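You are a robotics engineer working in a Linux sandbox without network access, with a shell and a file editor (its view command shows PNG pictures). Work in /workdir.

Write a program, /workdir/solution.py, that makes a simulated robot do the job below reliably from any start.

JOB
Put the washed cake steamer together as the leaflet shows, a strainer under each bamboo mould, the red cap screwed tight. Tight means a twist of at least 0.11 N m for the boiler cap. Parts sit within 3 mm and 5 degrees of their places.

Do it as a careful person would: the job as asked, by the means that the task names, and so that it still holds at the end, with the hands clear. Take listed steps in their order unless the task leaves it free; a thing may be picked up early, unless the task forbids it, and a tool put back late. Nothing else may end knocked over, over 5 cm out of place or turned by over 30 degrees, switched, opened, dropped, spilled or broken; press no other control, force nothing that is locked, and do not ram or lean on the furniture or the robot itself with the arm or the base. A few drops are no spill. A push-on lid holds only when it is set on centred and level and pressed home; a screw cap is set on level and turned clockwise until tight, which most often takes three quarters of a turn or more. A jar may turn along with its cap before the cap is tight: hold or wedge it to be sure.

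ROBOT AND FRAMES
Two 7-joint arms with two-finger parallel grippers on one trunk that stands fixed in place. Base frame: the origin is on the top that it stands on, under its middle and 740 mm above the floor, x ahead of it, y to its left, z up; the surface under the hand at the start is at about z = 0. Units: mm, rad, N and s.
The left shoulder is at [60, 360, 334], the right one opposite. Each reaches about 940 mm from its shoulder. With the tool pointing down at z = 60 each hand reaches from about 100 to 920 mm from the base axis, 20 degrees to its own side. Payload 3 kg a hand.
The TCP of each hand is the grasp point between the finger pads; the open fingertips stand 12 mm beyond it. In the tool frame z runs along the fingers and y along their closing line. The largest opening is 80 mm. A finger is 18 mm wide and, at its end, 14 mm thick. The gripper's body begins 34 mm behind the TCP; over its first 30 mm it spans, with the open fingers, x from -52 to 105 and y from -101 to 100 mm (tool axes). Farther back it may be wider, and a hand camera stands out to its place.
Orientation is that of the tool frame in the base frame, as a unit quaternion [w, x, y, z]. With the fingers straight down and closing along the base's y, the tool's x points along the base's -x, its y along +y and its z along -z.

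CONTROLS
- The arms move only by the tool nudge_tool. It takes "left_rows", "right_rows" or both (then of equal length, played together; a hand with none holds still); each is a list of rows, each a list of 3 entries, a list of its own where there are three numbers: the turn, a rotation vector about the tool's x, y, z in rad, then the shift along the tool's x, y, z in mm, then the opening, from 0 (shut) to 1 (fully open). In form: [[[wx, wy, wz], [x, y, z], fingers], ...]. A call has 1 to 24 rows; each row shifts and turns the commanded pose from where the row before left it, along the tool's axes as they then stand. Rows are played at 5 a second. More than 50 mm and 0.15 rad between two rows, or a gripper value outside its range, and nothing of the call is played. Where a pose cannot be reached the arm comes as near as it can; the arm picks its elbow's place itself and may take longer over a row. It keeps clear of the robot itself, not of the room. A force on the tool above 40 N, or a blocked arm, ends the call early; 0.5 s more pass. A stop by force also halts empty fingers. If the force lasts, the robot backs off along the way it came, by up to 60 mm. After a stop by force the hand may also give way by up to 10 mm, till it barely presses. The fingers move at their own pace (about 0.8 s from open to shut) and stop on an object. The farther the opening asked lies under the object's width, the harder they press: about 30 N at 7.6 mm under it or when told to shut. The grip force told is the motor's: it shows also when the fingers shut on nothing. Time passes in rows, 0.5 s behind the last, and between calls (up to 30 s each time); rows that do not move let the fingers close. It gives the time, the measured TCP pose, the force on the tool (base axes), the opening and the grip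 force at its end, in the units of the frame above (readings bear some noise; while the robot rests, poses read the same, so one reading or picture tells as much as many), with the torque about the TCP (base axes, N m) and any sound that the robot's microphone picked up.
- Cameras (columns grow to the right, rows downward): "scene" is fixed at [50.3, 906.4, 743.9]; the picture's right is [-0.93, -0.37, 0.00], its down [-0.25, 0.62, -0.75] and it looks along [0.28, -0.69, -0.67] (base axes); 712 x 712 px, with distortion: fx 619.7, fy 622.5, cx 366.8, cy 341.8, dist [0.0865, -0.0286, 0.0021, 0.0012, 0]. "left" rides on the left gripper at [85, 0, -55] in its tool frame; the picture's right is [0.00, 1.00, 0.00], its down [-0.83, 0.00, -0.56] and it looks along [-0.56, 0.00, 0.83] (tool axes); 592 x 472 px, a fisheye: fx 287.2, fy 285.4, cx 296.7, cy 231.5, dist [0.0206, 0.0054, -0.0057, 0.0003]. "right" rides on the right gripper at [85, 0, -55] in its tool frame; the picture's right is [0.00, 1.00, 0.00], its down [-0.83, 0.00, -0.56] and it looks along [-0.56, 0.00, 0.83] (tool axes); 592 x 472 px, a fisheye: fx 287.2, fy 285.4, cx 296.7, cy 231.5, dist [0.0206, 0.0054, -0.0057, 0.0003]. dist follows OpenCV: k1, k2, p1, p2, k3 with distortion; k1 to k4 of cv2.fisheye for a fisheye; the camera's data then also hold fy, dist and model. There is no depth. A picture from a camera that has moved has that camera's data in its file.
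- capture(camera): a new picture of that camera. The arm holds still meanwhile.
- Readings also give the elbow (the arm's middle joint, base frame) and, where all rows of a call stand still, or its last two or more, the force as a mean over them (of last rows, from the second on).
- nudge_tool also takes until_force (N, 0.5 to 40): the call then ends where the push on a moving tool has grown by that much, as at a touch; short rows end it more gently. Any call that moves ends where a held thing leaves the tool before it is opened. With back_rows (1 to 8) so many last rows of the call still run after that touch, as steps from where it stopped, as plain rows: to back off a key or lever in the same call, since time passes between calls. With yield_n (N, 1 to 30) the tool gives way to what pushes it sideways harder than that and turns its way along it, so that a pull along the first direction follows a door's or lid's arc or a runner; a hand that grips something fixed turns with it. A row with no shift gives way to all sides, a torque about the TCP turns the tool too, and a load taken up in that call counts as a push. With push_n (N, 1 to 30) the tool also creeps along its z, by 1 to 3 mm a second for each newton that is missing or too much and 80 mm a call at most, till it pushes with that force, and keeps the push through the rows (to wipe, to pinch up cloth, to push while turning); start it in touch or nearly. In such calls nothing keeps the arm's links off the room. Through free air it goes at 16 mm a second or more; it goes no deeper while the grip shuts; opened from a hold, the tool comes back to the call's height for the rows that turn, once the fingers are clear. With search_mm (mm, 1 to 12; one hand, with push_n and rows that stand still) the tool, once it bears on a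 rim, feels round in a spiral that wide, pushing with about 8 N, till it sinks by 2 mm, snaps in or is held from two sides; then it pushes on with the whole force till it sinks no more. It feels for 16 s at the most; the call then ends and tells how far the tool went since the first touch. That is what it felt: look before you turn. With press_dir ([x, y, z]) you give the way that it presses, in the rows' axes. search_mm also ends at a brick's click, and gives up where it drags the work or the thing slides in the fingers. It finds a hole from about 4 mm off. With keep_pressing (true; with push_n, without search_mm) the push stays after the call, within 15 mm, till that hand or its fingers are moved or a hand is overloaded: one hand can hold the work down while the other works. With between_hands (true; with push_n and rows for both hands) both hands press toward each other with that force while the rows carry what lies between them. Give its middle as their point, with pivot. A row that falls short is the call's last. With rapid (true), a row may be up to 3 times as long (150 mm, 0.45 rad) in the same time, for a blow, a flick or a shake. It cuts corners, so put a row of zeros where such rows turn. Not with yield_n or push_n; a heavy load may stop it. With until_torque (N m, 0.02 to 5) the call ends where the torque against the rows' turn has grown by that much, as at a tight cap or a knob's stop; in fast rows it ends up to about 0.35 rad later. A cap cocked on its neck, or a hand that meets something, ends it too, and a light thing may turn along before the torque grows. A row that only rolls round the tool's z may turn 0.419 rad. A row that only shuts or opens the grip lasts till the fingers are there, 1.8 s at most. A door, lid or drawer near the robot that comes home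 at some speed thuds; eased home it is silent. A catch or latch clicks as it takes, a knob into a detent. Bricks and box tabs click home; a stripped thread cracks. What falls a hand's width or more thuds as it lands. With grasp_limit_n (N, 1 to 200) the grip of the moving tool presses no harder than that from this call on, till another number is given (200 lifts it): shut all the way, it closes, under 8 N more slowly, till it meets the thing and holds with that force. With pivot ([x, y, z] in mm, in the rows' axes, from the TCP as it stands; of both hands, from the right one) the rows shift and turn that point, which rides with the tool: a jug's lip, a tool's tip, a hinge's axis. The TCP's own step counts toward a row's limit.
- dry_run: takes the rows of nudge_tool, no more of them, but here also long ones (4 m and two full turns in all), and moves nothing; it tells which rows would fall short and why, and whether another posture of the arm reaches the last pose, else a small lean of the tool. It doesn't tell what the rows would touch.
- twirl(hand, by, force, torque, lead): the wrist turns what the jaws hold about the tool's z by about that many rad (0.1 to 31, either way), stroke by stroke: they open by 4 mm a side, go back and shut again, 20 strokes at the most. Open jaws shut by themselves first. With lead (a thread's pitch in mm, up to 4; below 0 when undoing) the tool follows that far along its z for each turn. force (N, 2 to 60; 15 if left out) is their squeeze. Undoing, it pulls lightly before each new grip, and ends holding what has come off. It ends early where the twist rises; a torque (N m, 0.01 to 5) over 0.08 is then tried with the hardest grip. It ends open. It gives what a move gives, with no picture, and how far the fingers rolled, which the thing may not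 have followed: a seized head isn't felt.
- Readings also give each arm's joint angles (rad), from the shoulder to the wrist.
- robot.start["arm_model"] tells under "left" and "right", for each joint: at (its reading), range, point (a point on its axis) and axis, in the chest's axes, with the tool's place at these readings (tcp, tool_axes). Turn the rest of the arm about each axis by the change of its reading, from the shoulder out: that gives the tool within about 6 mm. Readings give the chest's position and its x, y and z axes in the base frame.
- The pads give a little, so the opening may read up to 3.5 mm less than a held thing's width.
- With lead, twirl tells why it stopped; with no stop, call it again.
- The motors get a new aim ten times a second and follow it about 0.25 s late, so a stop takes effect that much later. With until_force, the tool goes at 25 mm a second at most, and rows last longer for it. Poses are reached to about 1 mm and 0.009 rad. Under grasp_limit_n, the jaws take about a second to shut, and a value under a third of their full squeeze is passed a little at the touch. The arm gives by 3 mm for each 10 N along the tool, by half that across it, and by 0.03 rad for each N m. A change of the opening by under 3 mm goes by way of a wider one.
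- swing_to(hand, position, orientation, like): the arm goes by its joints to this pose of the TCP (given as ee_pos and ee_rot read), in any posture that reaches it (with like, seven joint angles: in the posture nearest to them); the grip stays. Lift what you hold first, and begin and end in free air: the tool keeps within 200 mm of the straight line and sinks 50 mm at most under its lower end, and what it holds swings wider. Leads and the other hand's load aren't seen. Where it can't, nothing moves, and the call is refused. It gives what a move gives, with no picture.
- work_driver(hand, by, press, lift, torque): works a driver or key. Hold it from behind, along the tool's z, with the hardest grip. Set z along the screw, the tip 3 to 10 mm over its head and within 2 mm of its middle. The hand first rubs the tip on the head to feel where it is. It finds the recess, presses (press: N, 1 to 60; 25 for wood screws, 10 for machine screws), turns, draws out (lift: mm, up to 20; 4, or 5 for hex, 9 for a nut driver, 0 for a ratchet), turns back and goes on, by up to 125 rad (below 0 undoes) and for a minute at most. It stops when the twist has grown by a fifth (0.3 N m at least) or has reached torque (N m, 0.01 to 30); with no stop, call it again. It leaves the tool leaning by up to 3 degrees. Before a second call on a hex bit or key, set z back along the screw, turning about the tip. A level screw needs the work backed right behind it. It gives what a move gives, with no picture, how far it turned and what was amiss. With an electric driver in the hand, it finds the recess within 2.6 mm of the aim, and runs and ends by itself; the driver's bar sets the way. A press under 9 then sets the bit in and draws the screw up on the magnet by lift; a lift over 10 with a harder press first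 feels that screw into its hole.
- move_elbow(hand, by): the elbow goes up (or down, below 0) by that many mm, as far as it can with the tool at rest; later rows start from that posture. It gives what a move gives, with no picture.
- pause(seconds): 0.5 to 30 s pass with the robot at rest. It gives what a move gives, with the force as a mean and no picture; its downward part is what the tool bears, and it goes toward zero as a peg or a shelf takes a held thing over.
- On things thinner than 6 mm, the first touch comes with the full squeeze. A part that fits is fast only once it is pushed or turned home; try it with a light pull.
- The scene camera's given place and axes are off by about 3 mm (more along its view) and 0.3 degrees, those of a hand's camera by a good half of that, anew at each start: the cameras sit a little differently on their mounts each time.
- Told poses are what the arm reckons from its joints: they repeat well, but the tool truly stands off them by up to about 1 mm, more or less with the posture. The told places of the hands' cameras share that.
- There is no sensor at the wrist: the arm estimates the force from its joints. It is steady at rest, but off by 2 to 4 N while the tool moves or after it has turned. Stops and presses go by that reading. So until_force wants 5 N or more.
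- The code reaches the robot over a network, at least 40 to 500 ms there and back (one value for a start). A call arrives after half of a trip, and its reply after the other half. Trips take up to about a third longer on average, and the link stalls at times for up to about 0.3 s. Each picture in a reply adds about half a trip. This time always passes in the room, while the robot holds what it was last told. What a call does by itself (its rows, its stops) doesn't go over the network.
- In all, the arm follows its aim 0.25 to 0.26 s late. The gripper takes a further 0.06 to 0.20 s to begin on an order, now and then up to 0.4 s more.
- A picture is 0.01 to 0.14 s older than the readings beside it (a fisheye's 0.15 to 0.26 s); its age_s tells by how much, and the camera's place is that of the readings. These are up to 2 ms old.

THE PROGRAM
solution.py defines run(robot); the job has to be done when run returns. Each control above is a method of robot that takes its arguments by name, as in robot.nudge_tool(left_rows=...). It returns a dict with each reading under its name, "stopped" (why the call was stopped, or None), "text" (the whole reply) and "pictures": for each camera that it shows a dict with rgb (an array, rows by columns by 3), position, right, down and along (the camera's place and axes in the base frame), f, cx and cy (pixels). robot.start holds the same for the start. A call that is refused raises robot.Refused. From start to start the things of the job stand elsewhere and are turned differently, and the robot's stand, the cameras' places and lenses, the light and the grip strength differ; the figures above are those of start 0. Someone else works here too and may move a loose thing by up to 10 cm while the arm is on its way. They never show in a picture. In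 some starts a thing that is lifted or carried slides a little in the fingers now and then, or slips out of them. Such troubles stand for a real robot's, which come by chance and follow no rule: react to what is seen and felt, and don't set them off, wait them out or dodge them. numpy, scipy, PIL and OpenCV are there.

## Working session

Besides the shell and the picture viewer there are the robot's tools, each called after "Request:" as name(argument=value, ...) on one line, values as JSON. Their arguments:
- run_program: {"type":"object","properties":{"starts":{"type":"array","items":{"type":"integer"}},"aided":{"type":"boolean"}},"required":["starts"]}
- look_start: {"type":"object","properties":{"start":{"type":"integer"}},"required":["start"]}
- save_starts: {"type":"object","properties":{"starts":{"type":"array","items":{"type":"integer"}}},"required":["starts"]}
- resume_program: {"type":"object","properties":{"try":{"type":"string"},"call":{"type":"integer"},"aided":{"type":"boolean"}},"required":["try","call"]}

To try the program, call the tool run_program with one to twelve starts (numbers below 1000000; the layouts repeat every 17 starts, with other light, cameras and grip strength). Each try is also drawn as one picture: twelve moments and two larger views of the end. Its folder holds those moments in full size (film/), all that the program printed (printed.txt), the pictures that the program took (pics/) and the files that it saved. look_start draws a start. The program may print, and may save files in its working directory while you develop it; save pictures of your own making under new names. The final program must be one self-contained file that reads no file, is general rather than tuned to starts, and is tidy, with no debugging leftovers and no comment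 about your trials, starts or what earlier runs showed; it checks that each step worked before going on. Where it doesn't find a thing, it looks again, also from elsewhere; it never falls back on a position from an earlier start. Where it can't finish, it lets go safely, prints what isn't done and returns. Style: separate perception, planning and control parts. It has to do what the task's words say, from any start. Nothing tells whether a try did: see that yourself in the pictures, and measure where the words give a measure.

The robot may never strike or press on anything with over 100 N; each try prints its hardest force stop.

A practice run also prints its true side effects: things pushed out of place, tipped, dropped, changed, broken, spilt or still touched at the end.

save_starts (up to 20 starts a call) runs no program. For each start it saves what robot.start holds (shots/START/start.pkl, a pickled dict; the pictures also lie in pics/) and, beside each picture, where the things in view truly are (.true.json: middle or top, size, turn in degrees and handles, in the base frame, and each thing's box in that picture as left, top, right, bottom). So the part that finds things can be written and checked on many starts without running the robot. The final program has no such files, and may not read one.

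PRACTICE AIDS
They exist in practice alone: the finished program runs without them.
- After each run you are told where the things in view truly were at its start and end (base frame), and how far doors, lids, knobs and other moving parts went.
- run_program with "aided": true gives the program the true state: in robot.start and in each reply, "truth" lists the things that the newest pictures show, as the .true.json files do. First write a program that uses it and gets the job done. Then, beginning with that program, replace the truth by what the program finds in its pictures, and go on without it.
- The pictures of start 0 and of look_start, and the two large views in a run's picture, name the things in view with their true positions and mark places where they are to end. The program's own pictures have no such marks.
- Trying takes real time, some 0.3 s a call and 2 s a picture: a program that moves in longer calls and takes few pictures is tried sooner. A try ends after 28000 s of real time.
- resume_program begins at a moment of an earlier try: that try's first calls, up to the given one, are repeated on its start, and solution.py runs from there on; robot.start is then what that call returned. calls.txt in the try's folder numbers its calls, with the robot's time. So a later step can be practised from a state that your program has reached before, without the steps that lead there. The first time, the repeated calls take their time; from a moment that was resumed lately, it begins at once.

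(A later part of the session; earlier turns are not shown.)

```bash
cd /workdir && wc -l src/*.py solution.py && cat src/00_head.py src/05_things.py
```

```text
   125 src/00_head.py
   134 src/05_things.py
   133 src/10_view.py
   123 src/12_shapes.py
    96 src/14_fit.py
    68 src/15_map.py
   188 src/16_sight.py
   115 src/20_arm.py
   442 src/25_plan.py
   127 src/30_hand.py
   378 src/35_job.py
  1994 solution.py
  3923 total
"""Assembles the putu cake steamer: cap, nozzle plate, four strainers, four bamboo moulds.

Units are mm, rad and N, in the robot's base frame. The file has four parts: geometry,
perception (what stands where), planning (postures and paths that touch nothing) and
control (moving, gripping, checking).
"""
import itertools
from dataclasses import dataclass, field, replace
from functools import cached_property

import cv2
import numpy as np
from scipy import ndimage
from scipy.sparse.csgraph import dijkstra
from scipy.spatial.distance import cdist
from scipy.spatial.transform import Rotation

# ======================================================================================
# Geometry
# ======================================================================================

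UP = np.array([0.0, 0.0, 1.0])
OTHER = {"left": "right", "right": "left"}


def wrap(angle, period=2 * np.pi):
    return (angle + period / 2) % period - period / 2


def unit(vector):
    return vector / (np.linalg.norm(vector, axis=-1, keepdims=True) + 1e-12)


def turn(rotation_vector):
    return Rotation.from_rotvec(rotation_vector).as_matrix()


def turn_z(angle):
    return turn(angle * UP)


def aligned(axis):
    """The least turn that takes z to the given direction."""
    across = np.cross(UP, unit(axis))
    return turn(unit(across) * np.arctan2(np.linalg.norm(across), unit(axis)[2]))


def pose(position=(0, 0, 0), rotation=np.eye(3)):
    T = np.eye(4)
    T[:3, :3], T[:3, 3] = rotation, position
    return T


def invert(T):
    inverse = np.zeros_like(T)
    inverse[..., :3, :3] = np.swapaxes(T[..., :3, :3], -1, -2)
    inverse[..., :3, 3] = -np.einsum("...ji,...j->...i", T[..., :3, :3], T[..., :3, 3])
    inverse[..., 3, 3] = 1
    return inverse


def carry(T, points):
    """Points given in the frame T (or in each of many frames), in T's parent frame."""
    return np.asarray(points, float) @ np.swapaxes(T[..., :3, :3], -1, -2) + T[..., None, :3, 3]


def shifted(T, offset):
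    moved = np.array(T)
    moved[..., :3, 3] += offset
    return moved


def heading(T):
    return np.arctan2(T[1, 0], T[0, 0])


def lean(T):
    """Angle between the frame's z and the vertical."""
    return np.arccos(np.clip(T[2, 2], -1, 1))


def downward(yaw, pitch=0.0):
    """Tool orientation with the fingers down and closing level; a positive pitch raises the camera."""
    return turn_z(yaw) @ np.diag([-1.0, 1.0, -1.0]) @ turn([0, pitch, 0])


def between(start, end, count):
    """Poses along the straight way from start to end, without the start."""
    spin = Rotation.from_matrix(start[:3, :3].T @ end[:3, :3]).as_rotvec()
    return [pose(start[:3, 3] + s * (end[:3, 3] - start[:3, 3]), start[:3, :3] @ turn(s * spin))
            for s in np.arange(1, count + 1) / count]


def separation(a, b):
    """Distance and angle between two poses."""
    return np.linalg.norm(a[:3, 3] - b[:3, 3]), Rotation.from_matrix(a[:3, :3].T @ b[:3, :3]).magnitude()


class Solid:
    """A box (half its length and width) or a cylinder (a radius) between two heights of a frame."""

    def __init__(self, frame, half, bottom, top, at=(0, 0)):
        self.rotation = frame[:3, :3]
        self.centre = carry(frame, [at[0], at[1], (bottom + top) / 2])[0]
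        self.round = np.ndim(half) == 0
        self.half = np.append(half, (top - bottom) / 2)
        self.extent = np.abs(self.rotation) @ np.append(np.ones(2) * half, self.half[-1])

    def distance(self, points):
        p = np.abs((points - self.centre) @ self.rotation)
        beyond = (np.stack([np.hypot(p[:, 0], p[:, 1]), p[:, 2]], 1) if self.round else p) - self.half
        return np.linalg.norm(np.maximum(beyond, 0), axis=1) + np.minimum(beyond.max(1), 0)

    def blocks(self, points, eye):
        """Whether it stands between the points and the eye."""
        ways, to_centre = unit(eye - points), self.centre - points
        along, size = (to_centre * ways).sum(1), np.linalg.norm(self.extent)
        near = np.flatnonzero(np.linalg.norm(to_centre - np.maximum(along, 0)[:, None] * ways, axis=1) < size)
        reach = np.clip(along[near, None] + size * np.linspace(-1, 1, 25), 4, np.linalg.norm(eye - points[near], axis=1)[:, None])
        probes = points[near, None] + reach[..., None] * ways[near, None]
        blocked = np.zeros(len(points), bool)
        blocked[near] = (self.distance(probes.reshape(-1, 3)).reshape(reach.shape) < 0.5).any(1)
        return blocked



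# ======================================================================================
# The things of the job. Each frame has its origin in the middle of the thing's foot.
# ======================================================================================

@dataclass(frozen=True)
class Kind:
    name: str
    radius: float     # where the fingers take it
    height: float
    grip: float       # height of the TCP over its foot
    overlap: float    # how far it goes down over what holds it


CAP = Kind("cap", 18.5, 18.0, 16.0, 5.0)
PLATE = Kind("nozzle plate", 14.0, 44.0, 35.0, 10.0)
STRAINER = Kind("strainer", 16.0, 19.0, 17.0, 15.0)
MOULD = Kind("mould", 22.5, 75.0, 55.0, 19.0)

BOILER_HALF, BOILER_RIM = np.array([134.8, 79.8]), 95.0     # x points from the middle to the neck
DECK_EDGE = 62.5
NECK, NECK_RADIUS, NECK_BORE = np.array([100.0, 0.0, 113.2]), 13.2, 9.9
CAP_SEAT = np.array([100.0, 0.0, 108.5])
THREAD_PITCH = 2.5
PLATE_SEAT = np.array([-35.0, 0.0, 86.5])
PLATE_HALF, PLATE_FACE = np.array([99.9, 80.8]), 10.8
NOZZLES = np.array([(x, y, 26.5) for x in (-58, 58) for y in (-42, 42)])
NOZZLE_RADIUS, NOZZLE_FOOT = 11.7, 13.0
TRAY_HALF, TRAY_FLOOR, TRAY_RIM = np.array([180.0, 160.0]), 4.0, 14.0
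LEAFLET_HALF_WIDTH, LEAFLET_LENGTH, LEAFLET_LEAN = 211.0, 304.0, np.radians(30)   # origin under its front edge
COUNTS = {PLATE: 1, MOULD: 4, CAP: 1, STRAINER: 4}


@dataclass(eq=False)
class Thing:
    kind: Kind
    pose: np.ndarray
    fitted: bool = False

    @property
    def middle(self):
        return self.pose[:3, 3] + self.pose[:3, 2] * self.kind.height / 2


def solids_of(thing):
    if thing.kind is not PLATE:
        return [Solid(thing.pose, thing.kind.radius, 0, thing.kind.height)]
    return ([Solid(thing.pose, PLATE_HALF, 0, PLATE_FACE), Solid(thing.pose, PLATE.radius, 0, PLATE.height)]
            + [Solid(thing.pose, NOZZLE_RADIUS, 0, nozzle[2], nozzle) for nozzle in NOZZLES])


def mast_solids(camera):
    """The stand between the arms. Its pole leans back, and toward the fixed camera where it carries that."""
    foot = np.array([0.0, 0.0, 107.0])
    tips = [np.array([-170.0, 0.0, 900.0])]
    if np.hypot(*camera[:2]) < 350:
        tips.append(camera - [130, 0, 150])
    solids = [Solid(pose(), 49, 0, 68), Solid(pose(), 32, 68, 88), Solid(pose(), (97, 25), 87, 108, (-24, 0)),
              Solid(pose(camera), 70, -70, 70)]
    for tip in tips:
        pole = pose(foot, aligned(tip - foot))
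        solids += [Solid(pole, 22, 0, 150), Solid(pole, 40, 150, 400), Solid(pole, 65, 400, 1000)]
    return solids


@dataclass
class Scene:
    """What is known of the room. Its things are those whose places are known."""
    fixed_camera: np.ndarray
    shoulders: list
    boiler: np.ndarray = None
    leaflet: np.ndarray = None
    trays: list = field(default_factory=list)
    walls: list = field(default_factory=list)      # frames on the wall's foot, x into the wall
    things: list = field(default_factory=list)
    disturbed: bool = False                        # whether something may have fallen over

    def loose(self, kind):
        return [thing for thing in self.things if thing.kind is kind and not thing.fitted]

    def missing(self, kind):
        return COUNTS[kind] - sum(thing.kind is kind for thing in self.things)

    def on_boiler(self, point):
        return self.boiler is not None and (np.abs(carry(invert(self.boiler), point)[0, :2]) < BOILER_HALF).all()

    def ground(self, point):
        """Height of the table, the tray or the boiler's top at a point."""
        if self.on_boiler(point):
            return PLATE_SEAT[2] + PLATE_FACE
        on_tray = any((np.abs(carry(invert(tray), point)[0, :2]) < TRAY_HALF).all() for tray in self.trays)
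        return TRAY_FLOOR if on_tray else 0.0

    def move_boiler(self, to):
        for thing in self.things:
            if thing.fitted:
                thing.pose = to @ invert(self.boiler) @ thing.pose
        self.boiler = to

    def fixtures(self):
        solids = mast_solids(self.fixed_camera) + [Solid(wall, (500, 2000), -1000, 2000, (500, 0)) for wall in self.walls]
        if self.leaflet is not None:
            sheet = self.leaflet @ pose(rotation=turn([0, LEAFLET_LEAN, 0]))
            solids.append(Solid(sheet, (60, LEAFLET_HALF_WIDTH + 4), 0, LEAFLET_LENGTH + 6, (57, 0)))
        return solids

    def boiler_solids(self):
        return [Solid(self.boiler, BOILER_HALF, 0, BOILER_RIM), Solid(self.boiler, NECK_RADIUS, 0, NECK[2], NECK)]

    def thing_solids(self, *without):
        return [solid for thing in self.things if thing not in without for solid in solids_of(thing)]


HAND_CAMERA = np.array([85.0, 0.0, -55.0])
FULL_OPENING = 80.0
FINGER_BALLS = 16


def hand_balls(width):
    """Balls (x, y, z, radius) that cover the gripper, in the tool frame; the fingers come last."""
    balls = [(x, y, -44, 10) for x in (-10.5, 10.5) for y in np.linspace(-91, 91, 14)]
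    balls += [(0, y, -62, 22) for y in np.linspace(-80, 80, 9)]
    balls += [(0, y, -86, 31 - abs(y) / 10) for y in np.linspace(-78, 78, 7)]
    balls += [(0, y, -108, 16) for y in (-88, -60, 60, 88)]
    balls += [(-46, y, z, 7) for y in (-10, 10) for z in (-50, -59, -68, -77)] + [(-34, y, -51, 7) for y in (-10, 10)]
    balls += [(x, y, z, 8.5) for x, z in ((86, -64), (96, -57), (103, -67), (93, -74)) for y in (-6, 6)]
    balls += [(72, 0, -76, 7), (58, 0, -82, 7), (44, 0, -88, 7)]
    for side in (-1, 1):
        y = width / 2
        balls += [(x, side * (y + 7), z, 7) for x in (-2.5, 2.5) for z in (5, -2)]
        balls += [(0, side * (y + out), z, 10.5) for out, z in ((10, -10), (14, -17), (17, -23), (17, -30))]
    return np.array(balls, float)
```

```bash
cd /workdir && cat src/30_hand.py src/35_job.py
```

```text
# ======================================================================================
# Control: one arm
# ======================================================================================

class Trouble(Exception):
    """A step did not work out; the job goes on from what is seen next."""


class Hand:
    """Moves one arm and keeps its latest readings."""

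    def __init__(self, robot, side):
        self.robot, self.side = robot, side
        self.arm = Arm(side, robot.start["arm_model"][side], np.array(robot.start["chest position"]))
        self.load, self.grasp = None, None      # what it holds, and the tool's pose in that thing's frame
        self.way_out = []                       # the poses that lead back to free air, the last one first
        self.read(robot.start)
        self.aim, self.opening = self.pose, FULL_OPENING

    def read(self, reply):
        w, x, y, z = reply[self.side + "_ee_rot"]
        self.pose = pose(reply[self.side + "_ee_pos"], Rotation.from_quat([x, y, z, w]).as_matrix())
        self.posture = self.arm.from_reading(reply[self.side + "_joint angles"])
        self.width = reply[self.side + "_width"]
        self.stopped = reply["stopped"]
        if self.load is not None:
            self.load.pose = self.pose @ invert(self.grasp)

    def stands_in(self, posture):
        """Whether the tool and the elbow are where they are in that posture."""
        here, there = self.arm.frames(np.array([self.posture, posture]))
        distance, angle = separation(here[8], there[8])
        return distance < 5 and angle < 0.03 and separation(here[4], there[4])[0] < 35

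    def has_lost_load(self):
        return self.load is not None and self.width < 2 * self.load.kind.radius - 8

    def check_hold(self):
        if self.has_lost_load():
            raise Trouble(f"the {self.load.kind.name} has left the fingers")

    def rows_through(self, poses):
        changes = (invert(a) @ b for a, b in zip([self.aim, *poses], poses))
        return [[Rotation.from_matrix(change[:3, :3]).as_rotvec().tolist(), change[:3, 3].tolist(),
                 min(self.opening / FULL_OPENING, 1.0)] for change in changes]

    def nudge(self, rows, **options):
        self.read(self.robot.nudge_tool(**{self.side + "_rows": rows}, **options))

    def reaches(self, corners):
        """Asks the robot whether the arm gets straight through these poses."""
        poses = [step for a, b in zip([self.aim, *corners], corners) for step in between(a, b, 4)]
        return "fall short" not in self.robot.dry_run(**{self.side + "_rows": self.rows_through(poses)})["text"]

    def move(self, target, step=15.0, until_force=None):
        """Straight to a pose. With until_force it tells whether it touched something on the way."""
        distance, angle = separation(self.aim, target)
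        start, way = self.aim[:3, 3], unit(target[:3, 3] - self.aim[:3, 3])
        poses = between(self.aim, target, int(max(distance / step, angle / 0.08)) + 1)
        for first in range(0, len(poses), 24):
            self.nudge(self.rows_through(poses[first:first + 24]), **({"until_force": until_force} if until_force else {}))
            self.aim = poses[first:first + 24][-1]
            touched = bool(until_force and self.stopped and "as was asked" in self.stopped)
            short = not touched and (self.stopped or separation(self.pose, self.aim)[0] > 5)
            if touched:
                self.aim = pose(start + way * ((self.pose[:3, 3] - start) @ way), self.aim[:3, :3])
            elif short:
                self.aim = self.pose
            self.check_hold()
            if short:
                raise Trouble(f"the {self.side} arm fell short: {self.stopped or 'out of reach'}")
            if touched:
                return True
        return False

    def enter(self, target, step=15.0, until_force=None):
        """Moves among the things, and notes the way back."""
        self.way_out.append(self.aim)
        return self.move(target, step, until_force)

    def back_out(self, step=15.0, legs=9):
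        for _ in range(min(legs, len(self.way_out))):
            self.move(self.way_out[-1], step)
            self.way_out.pop()

    def feel_in(self):
        """Feels for the seat under the held thing, and pushes it home."""
        self.nudge(self.rows_through([self.aim] * 3), push_n=10, search_mm=4, press_dir=(-self.pose[2, :3]).tolist())
        self.aim = self.pose
        self.check_hold()

    def swing(self, posture):
        target = self.arm.tool_pose(posture)
        x, y, z, w = Rotation.from_matrix(target[:3, :3]).as_quat()
        self.read(self.robot.swing_to(hand=self.side, position=target[:3, 3].tolist(), orientation=[w, x, y, z],
                                      like=self.arm.to_reading(posture).tolist()))
        self.aim = self.pose if self.stopped else target
        self.check_hold()
        if self.stopped:
            raise Trouble(f"the {self.side} arm was stopped: {self.stopped}")

    def set_fingers(self, opening):
        self.load = None
        if abs(opening - self.opening) > 3:
            self.opening = opening
            self.nudge(self.rows_through([self.aim]))
            if self.stopped:
                self.aim = self.pose

    def grip(self, thing):
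        self.set_fingers(0.0)
        if abs(self.width - 2 * thing.kind.radius + 1) > 3:
            raise Trouble(f"the fingers shut to {self.width:.0f} mm, which is no {thing.kind.name}")
        self.load, self.grasp = thing, invert(thing.pose) @ self.pose

    def twirl(self, angle, torque):
        """Screws what stands between the fingers. Gives how far they rolled and whether the twist stopped them."""
        reply = self.robot.twirl(hand=self.side, by=angle, force=25, torque=torque, lead=THREAD_PITCH * np.sign(angle))
        self.read(reply)
        self.aim, self.opening = self.pose, self.width
        return reply["fingers rolled"], "rose to the torque" in reply["text"]

    def shot(self, picture=None):
        picture = picture or self.robot.capture(camera=self.side)["pictures"][self.side]
        return Shot(self.side, picture, self.pose, self.width, [] if self.load is None else solids_of(self.load))


# ======================================================================================
# Control: the job
# ======================================================================================

TIGHT = 0.22            # N m, twice what the cap needs
MOST_TROUBLES = 12


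@dataclass(eq=False)
class Step:
    kind: Kind
    support: "Step" = None      # the step whose thing this one's goes on
    nozzle: np.ndarray = None
    thing: Thing = None


def misfit(thing, seat):
    """Why a thing does not sit on its seat; None if it does."""
    offset = thing.pose[:3, 3] - seat[:3, 3]
    aside, tilt = (6, 1.8) if thing.kind is PLATE else (2.7, 4.5)
    if offset[2] > 2.7 or np.hypot(*offset[:2]) > aside or np.degrees(lean(thing.pose)) > tilt:
        return (f"the {thing.kind.name} sits {offset[2]:.0f} mm high, {np.hypot(*offset[:2]):.0f} mm aside "
                f"and leans by {np.degrees(lean(thing.pose)):.0f} degrees")
    return None


class Job:
    def __init__(self, robot):
        self.robot = robot
        self.hands = {side: Hand(robot, side) for side in OTHER}
        arms = {side: hand.arm for side, hand in self.hands.items()}
        self.scene = Scene(np.array(robot.start["pictures"]["scene"]["position"], float), [arm.shoulder for arm in arms.values()])
        self.sight, self.planner = Sight(self.scene), Planner(self.scene, arms)
        self.cap, self.plate = Step(CAP), Step(PLATE)
        strainers = [Step(STRAINER, self.plate, nozzle) for nozzle in NOZZLES]
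        self.steps = [self.cap, self.plate, *strainers, *(Step(MOULD, step, step.nozzle) for step in strainers)]
        self.cap_tight = False
        self.unreached = []         # arms and postures that did not work for a grip
        self.last_seen = None       # where a thing was before it went missing

    # ---- getting about

    @property
    def postures(self):
        return {side: hand.posture for side, hand in self.hands.items()}

    def travel(self, hand, goal):
        """Swings an arm to a posture through free air. False if there is no way."""
        hand.back_out()
        margins = TRAVEL
        for _ in range(5):
            if hand.stands_in(goal):
                return True
            load, grasp = (hand.load, hand.grasp) if hand.load else (None, None)
            space = self.planner.space(hand.side, hand.width, margins, load, grasp, self.hands[OTHER[hand.side]].posture)
            level = load and (lean(load.pose) < 0.3)
            way = find_way(space, hand.posture, goal, self.planner.rng, grasp[2, :3] if level else None,
                           0.35 if level and load.kind is PLATE else 0.7)
            if way is None:
                return False
            try:
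                for posture in way:
                    hand.swing(posture)
                    if not hand.stands_in(posture):
                        break
                else:
                    return True
            except self.robot.Refused:
                margins = replace(margins, robot=margins.robot + 20)
        return False

    def rest(self, hand):
        if not self.travel(hand, self.planner.rest[hand.side]):
            raise Trouble(f"the {hand.side} arm finds no way to rest")

    def go(self, side, posture):
        """Brings one arm to a posture, with the other one at rest."""
        self.rest(self.hands[OTHER[side]])
        return self.travel(self.hands[side], posture)

    # ---- looking

    def look(self, hand):
        """A new view from a hand, which also shows how its load now sits in the fingers."""
        view = self.sight.view(hand.shot())
        if hand.load:
            hand.grasp = self.sight.in_hand(view, hand.load.kind, hand.grasp)
            hand.load.pose = hand.pose @ invert(hand.grasp)
        return view

    def shots_over(self, point, height, **choices):
        """One shot from above a point, or none if no camera gets there."""
        for side, posture in self.planner.lookouts(point, height, self.postures, **choices)[:4]:
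            if self.go(side, posture):
                return [self.hands[side].shot()]
        return []

    def views_over(self, point, height, **choices):
        return [self.sight.view(shot) for shot in self.shots_over(point, height, **choices)]

    def survey(self):
        """Looks over the whole table. Till the walls are seen, they are taken to stand right beyond the arms."""
        scene, pictures = self.scene, self.robot.start["pictures"]
        balls = np.vstack([bulk(hand.arm, hand.posture) for hand in self.hands.values()])
        scene.walls = [pose([0, (balls[:, 1] - balls[:, 3]).min() - 25, 0], turn_z(-np.pi / 2)),
                       pose([(balls[:, 0] + balls[:, 3]).max() + 25, 0, 0])]
        shots = [hand.shot(pictures[side]) for side, hand in self.hands.items()]
        for hand in self.hands.values():
            hand.move(shifted(hand.pose, 70 * UP))
        for x, yaws in ((310, [np.pi / 2, -np.pi / 2]), (390, [0]), (230, [0])):
            for y in (560, 340, 120, -100, -300):
                shots += self.shots_over([x, y], 360, sides=["left" if y > 0 else "right"], yaws=yaws)
            for side in self.hands:
                self.sight.calibrate(side, [shot for shot in shots if shot.side == side][:5])
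            views = [self.sight.view(shot) for shot in shots]
            if self.sight.survey(views, View(pictures["scene"])):
                break
        else:
            raise Trouble("the boiler, the leaflet and the trays are not all to be seen")
        if scene.walls[0][1, 3] < -560:
            views += self.views_over([310, scene.walls[0][1, 3] + 210], 360)
        self.sight.take_stock(views, TABLE[0], (scene.leaflet[0, 3] + 120, TABLE[1, 1]))

    def search(self):
        """Looks for missing things, first where one was last seen and then farther and farther from there."""
        scene, views = self.scene, []
        around = (scene.boiler[:2, 3] if self.last_seen is None else self.last_seen[:2])
        grid = list(itertools.product((140, 300, 460), np.arange(scene.walls[0][1, 3] + 150, 650, 190)))
        for point in [around, around + (60, 0), *sorted(grid, key=lambda point: np.linalg.norm(point - around))]:
            if not any(scene.missing(kind) for kind in COUNTS):
                return
            height = scene.ground(np.append(point, 0)) + 270
            seen = self.views_over(point, height) or self.views_over(np.clip(point, (200, -500), (430, 600)), 360)
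            if seen:
                views = views[-3:] + seen
                self.sight.take_stock(views, seen[0].position[:2] - 260, seen[0].position[:2] + 260)

    def lose(self, thing):
        self.scene.things.remove(thing)
        self.last_seen = thing.middle
        for step in self.steps:
            if step.thing is thing:
                step.thing = None

    def expect(self, views, thing, play=None):
        if not self.sight.locate(views, thing, play):
            self.lose(thing)
            raise Trouble(f"the {thing.kind.name} is no longer where it was")

    def measure_boiler(self, **choices):
        """Looks at the boiler from two opposite sides, so that the camera's errors cancel."""
        for first in (np.pi / 2, 0, np.pi / 4):
            views = [view for yaw in (first, first - np.pi)
                     for view in self.views_over(self.scene.boiler[:3, 3], 310, yaws=[yaw], **choices)]
            if views and self.sight.locate_boiler(views):
                return views
        raise Trouble("the boiler is not to be seen")

    # ---- picking and placing

    def seat(self, step):
        """Where a step's thing belongs, by what is known."""
        if step.nozzle is None:
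            return self.scene.boiler @ pose(CAP_SEAT if step.kind is CAP else PLATE_SEAT)
        return pose(carry(self.plate.thing.pose, [*step.nozzle[:2], NOZZLE_FOOT])[0])

    def take(self, thing, plan):
        """Grips a thing by the approach that plan() gives, and lifts it. Gives the hand, or None if there is no approach."""
        for _ in range(7):
            way, planned = plan(), thing.pose[:3, 3].copy()
            if way is None:
                return None
            hand, width = self.hands[way.side], opening_for(thing.kind)
            hand.back_out()
            hand.set_fingers(width)
            if not self.go(way.side, way.posture):
                self.unreached.append((way.side, way.posture))
                continue
            views = [self.look(hand)]
            self.expect(views, thing)
            self.sight.take_stock(views, thing.middle[:2] - 150, thing.middle[:2] + 150)
            _, above, down = shifted(way.poses, thing.pose[:3, 3] - planned)
            if np.linalg.norm(thing.pose[:3, 3] - planned) > 15:
                continue
            if not self.planner.can_follow(way.side, hand.posture, [above, down], width, thing) or not hand.reaches([above, down]):
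                self.unreached += [(way.side, way.posture)] * (np.linalg.norm(thing.pose[:3, 3] - planned) < 1.5)
                continue
            rise, planned = above[:3, 3] - down[:3, 3], thing.pose[:3, 3].copy()
            top = max(solid.centre[2] + solid.extent[2] for solid in solids_of(thing))
            hand.enter(above)
            hand.enter(shifted(down, rise * min((top + 24 - down[2, 3]) / rise[2], 1)))
            self.expect([self.look(hand)], thing)
            if np.linalg.norm(thing.pose[:3, 3] - planned) > 4:
                continue
            if hand.move(shifted(down, thing.pose[:3, 3] - planned), 4, until_force=10):
                self.unreached.append((way.side, way.posture))
                raise Trouble(f"the hand met something on its way down to the {thing.kind.name}")
            hand.grip(thing)
            hand.back_out(10)
            return hand
        raise Trouble(f"the hand does not get to the {thing.kind.name}")

    def bring(self, hand, seat, stance=np.eye(4)):
        """Carries the load to where its way down to the seat begins. Gives its turn on the seat and the height of that way."""
        self.look(hand)
        for way in self.planner.place(hand.side, hand.load, hand.grasp, seat, hand.posture, stance)[:12:3]:
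            spin = invert(seat) @ way.poses[2] @ invert(hand.grasp)
            if self.go(hand.side, way.posture):
                return spin, way.poses[1, 2, 3] - way.poses[2, 2, 3]
        raise Trouble(f"no way to bring the {hand.load.kind.name} to its place")

    def release(self, hand):
        """Lets go, draws the hand back and gives two views of what it has left."""
        hand.set_fingers(opening_for(hand.load.kind))
        hand.move(shifted(hand.aim, (hand.way_out.pop()[2, 3] - hand.aim[2, 3]) * UP))
        views = [self.look(hand)]
        hand.back_out()
        return views + [self.look(hand)]

    def set_down(self, hand, spot, stance=np.eye(4)):
        """Stands the load on a free spot."""
        thing = hand.load
        spin, height = self.bring(hand, spot, stance)
        self.look(hand)
        hand.enter(shifted(spot @ spin @ hand.grasp, height * UP))
        hand.enter(shifted(spot @ spin @ hand.grasp, -5 * UP), 3, until_force=6)
        views = self.release(hand)
        thing.pose = pose(thing.pose[:3, 3] * [1, 1, 0] + spot[2, 3] * UP, thing.pose[:3, :3] if thing.kind is PLATE else np.eye(3))
        self.expect(views, thing)

    def fit_on(self, hand, step):
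        """Sets the load on its seat, aiming by what the hand's camera shows of both, and checks how it sits."""
        thing, seat, views = hand.load, self.seat(step), []
        spin, height = self.bring(hand, seat)

        def over_seat(rise):
            """The tool's pose that holds the load over the seat, after another look at both."""
            nonlocal seat
            views.append(self.look(hand))
            if step.kind is not PLATE:
                seat = self.sight.locate_seat(views[-3:], step.kind, seat, step.support and step.support.thing)
                if seat is None:
                    raise Trouble(f"the seat for the {thing.kind.name} is not where it was")
            return shifted(seat @ spin @ hand.grasp, rise * UP)

        hand.enter(over_seat(height))
        hand.enter(over_seat(thing.kind.overlap + 10), 4, until_force=10)
        for last_try in (False, False, True):
            hand.move(over_seat(thing.kind.overlap + 4), 4, until_force=10)
            hand.move(shifted(seat @ spin @ hand.grasp, -5 * UP), 2.5, until_force=6)
            if thing.pose[2, 3] - seat[2, 3] < 3:
                break
            if last_try:
                hand.feel_in()
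            else:
                hand.move(shifted(hand.aim, (seat[2, 3] + thing.kind.overlap + 10 - thing.pose[2, 3]) * UP), 4)
        self.expect(self.release(hand), thing, spread(1.5, 2.5, 0.03, 0.02))
        if misfit(thing, seat):
            raise Trouble(misfit(thing, seat))
        thing.fitted, step.thing = True, thing
        self.unreached = []

    def screw(self):
        """Turns the cap till it is tight, and checks that it has gone down its thread."""
        cap, planned = self.cap.thing, self.cap.thing.pose[:3, 3].copy()
        way = self.planner.screwing(cap, self.postures)
        if way is None or not self.go(way.side, way.posture):
            raise Trouble("no hand gets to the cap to screw it")
        hand = self.hands[way.side]
        hand.set_fingers(opening_for(CAP))
        self.expect([self.look(hand)], cap)
        hand.enter(shifted(way.poses[1], cap.pose[:3, 3] - planned))
        self.expect([self.look(hand)], cap)
        if hand.enter(shifted(way.poses[2], cap.pose[:3, 3] - planned), 4, until_force=10):
            raise Trouble("the hand met something on its way down to the cap")
        start = hand.pose[2, 3]
        for _ in range(9):
            rolled, stopped = hand.twirl(6.0, TIGHT)
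            tight = stopped and rolled < 0.15
            if tight:
                break
        cap.pose = shifted(cap.pose, (hand.pose[2, 3] - start) * UP)
        hand.set_fingers(opening_for(CAP))
        hand.way_out = []
        hand.move(shifted(hand.aim, 70 * UP))
        self.expect([self.look(hand)], cap, spread(1.5, 2, 0.03))
        if not tight or cap.pose[2, 3] > CAP_SEAT[2] - 3 or lean(cap.pose) > 0.08:
            raise Trouble("the cap has not screwed down tight")
        self.cap_tight = True

    def do(self, step):
        """Fits one thing, or first does what stands in the way of that."""
        scene, planner = self.scene, self.planner
        if not scene.loose(step.kind):
            self.search()
        things = sorted(scene.loose(step.kind), key=lambda thing: (not scene.on_boiler(thing.middle), -thing.pose[0, 3]))
        if not things:
            raise Trouble(f"no {step.kind.name} is to be found")
        seat = self.seat(step)
        if step.kind is PLATE:
            way = planner.pick(things[0], seat, self.postures, self.unreached)
            self.measure_boiler(sides=[way.side] if way else list(OTHER))
        for thing in things:
            hand = self.take(thing, lambda: planner.pick(thing, seat, self.postures, self.unreached))
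            if hand:
                return self.fit_on(hand, step)
        for thing in things:
            other = planner.hindrance(thing, seat, self.postures)
            spot = other and planner.free_spot(other, thing)
            hand = other and self.take(other, lambda: planner.pick(other, spot, self.postures, self.unreached))
            if hand:
                return self.set_down(hand, spot)
        self.unreached = []
        raise Trouble(f"no way to grip the {step.kind.name}")

    # ---- the whole

    def recover(self):
        """Brings the hands into free air, empty, and finds what has gone missing."""
        for hand in self.hands.values():
            if hand.has_lost_load():
                self.lose(hand.load)
                self.scene.disturbed = True
                hand.load = None
            if hand.load is None and hand.way_out:
                hand.set_fingers(max(hand.width + 12, 50))
            hand.back_out()
            if hand.load:
                self.set_down(hand, self.planner.free_spot(hand.load))
                self.measure_boiler()
        self.search()

    def inspect(self):
        """Looks at the finished steamer, and takes back the steps whose things do not sit right."""
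        views = self.measure_boiler()
        self.sight.locate(views, self.plate.thing)
        for step in self.steps:
            if step.kind is MOULD:
                self.expect(views, step.thing, spread(2, 2, 0.03))
                fault = misfit(step.thing, self.seat(step))
                if fault:
                    step.thing.fitted, step.thing = False, None
                    raise Trouble(fault)

    def work(self):
        if self.scene.leaflet is None:
            self.survey()
            self.search()
        for step in self.steps:
            while step.thing is None:
                self.do(step)
            if not self.cap_tight:
                self.screw()
        self.inspect()

    def run(self):
        for troubles in range(MOST_TROUBLES):
            try:
                if troubles:
                    self.recover()
                self.work()
                break
            except (Trouble, self.robot.Refused) as trouble:
                print("Trouble:", trouble)
        for hand in self.hands.values():
            try:
                self.rest(hand)
            except (Trouble, self.robot.Refused) as trouble:
                print("Trouble:", trouble)
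        undone = [step.kind.name + " not fitted" for step in self.steps if step.thing is None]
        undone += ["cap not tight"] * (not self.cap_tight)
        print("Not done: " + ", ".join(undone) if undone else "The steamer is put together.")


def run(robot):
    Job(robot).run()
```

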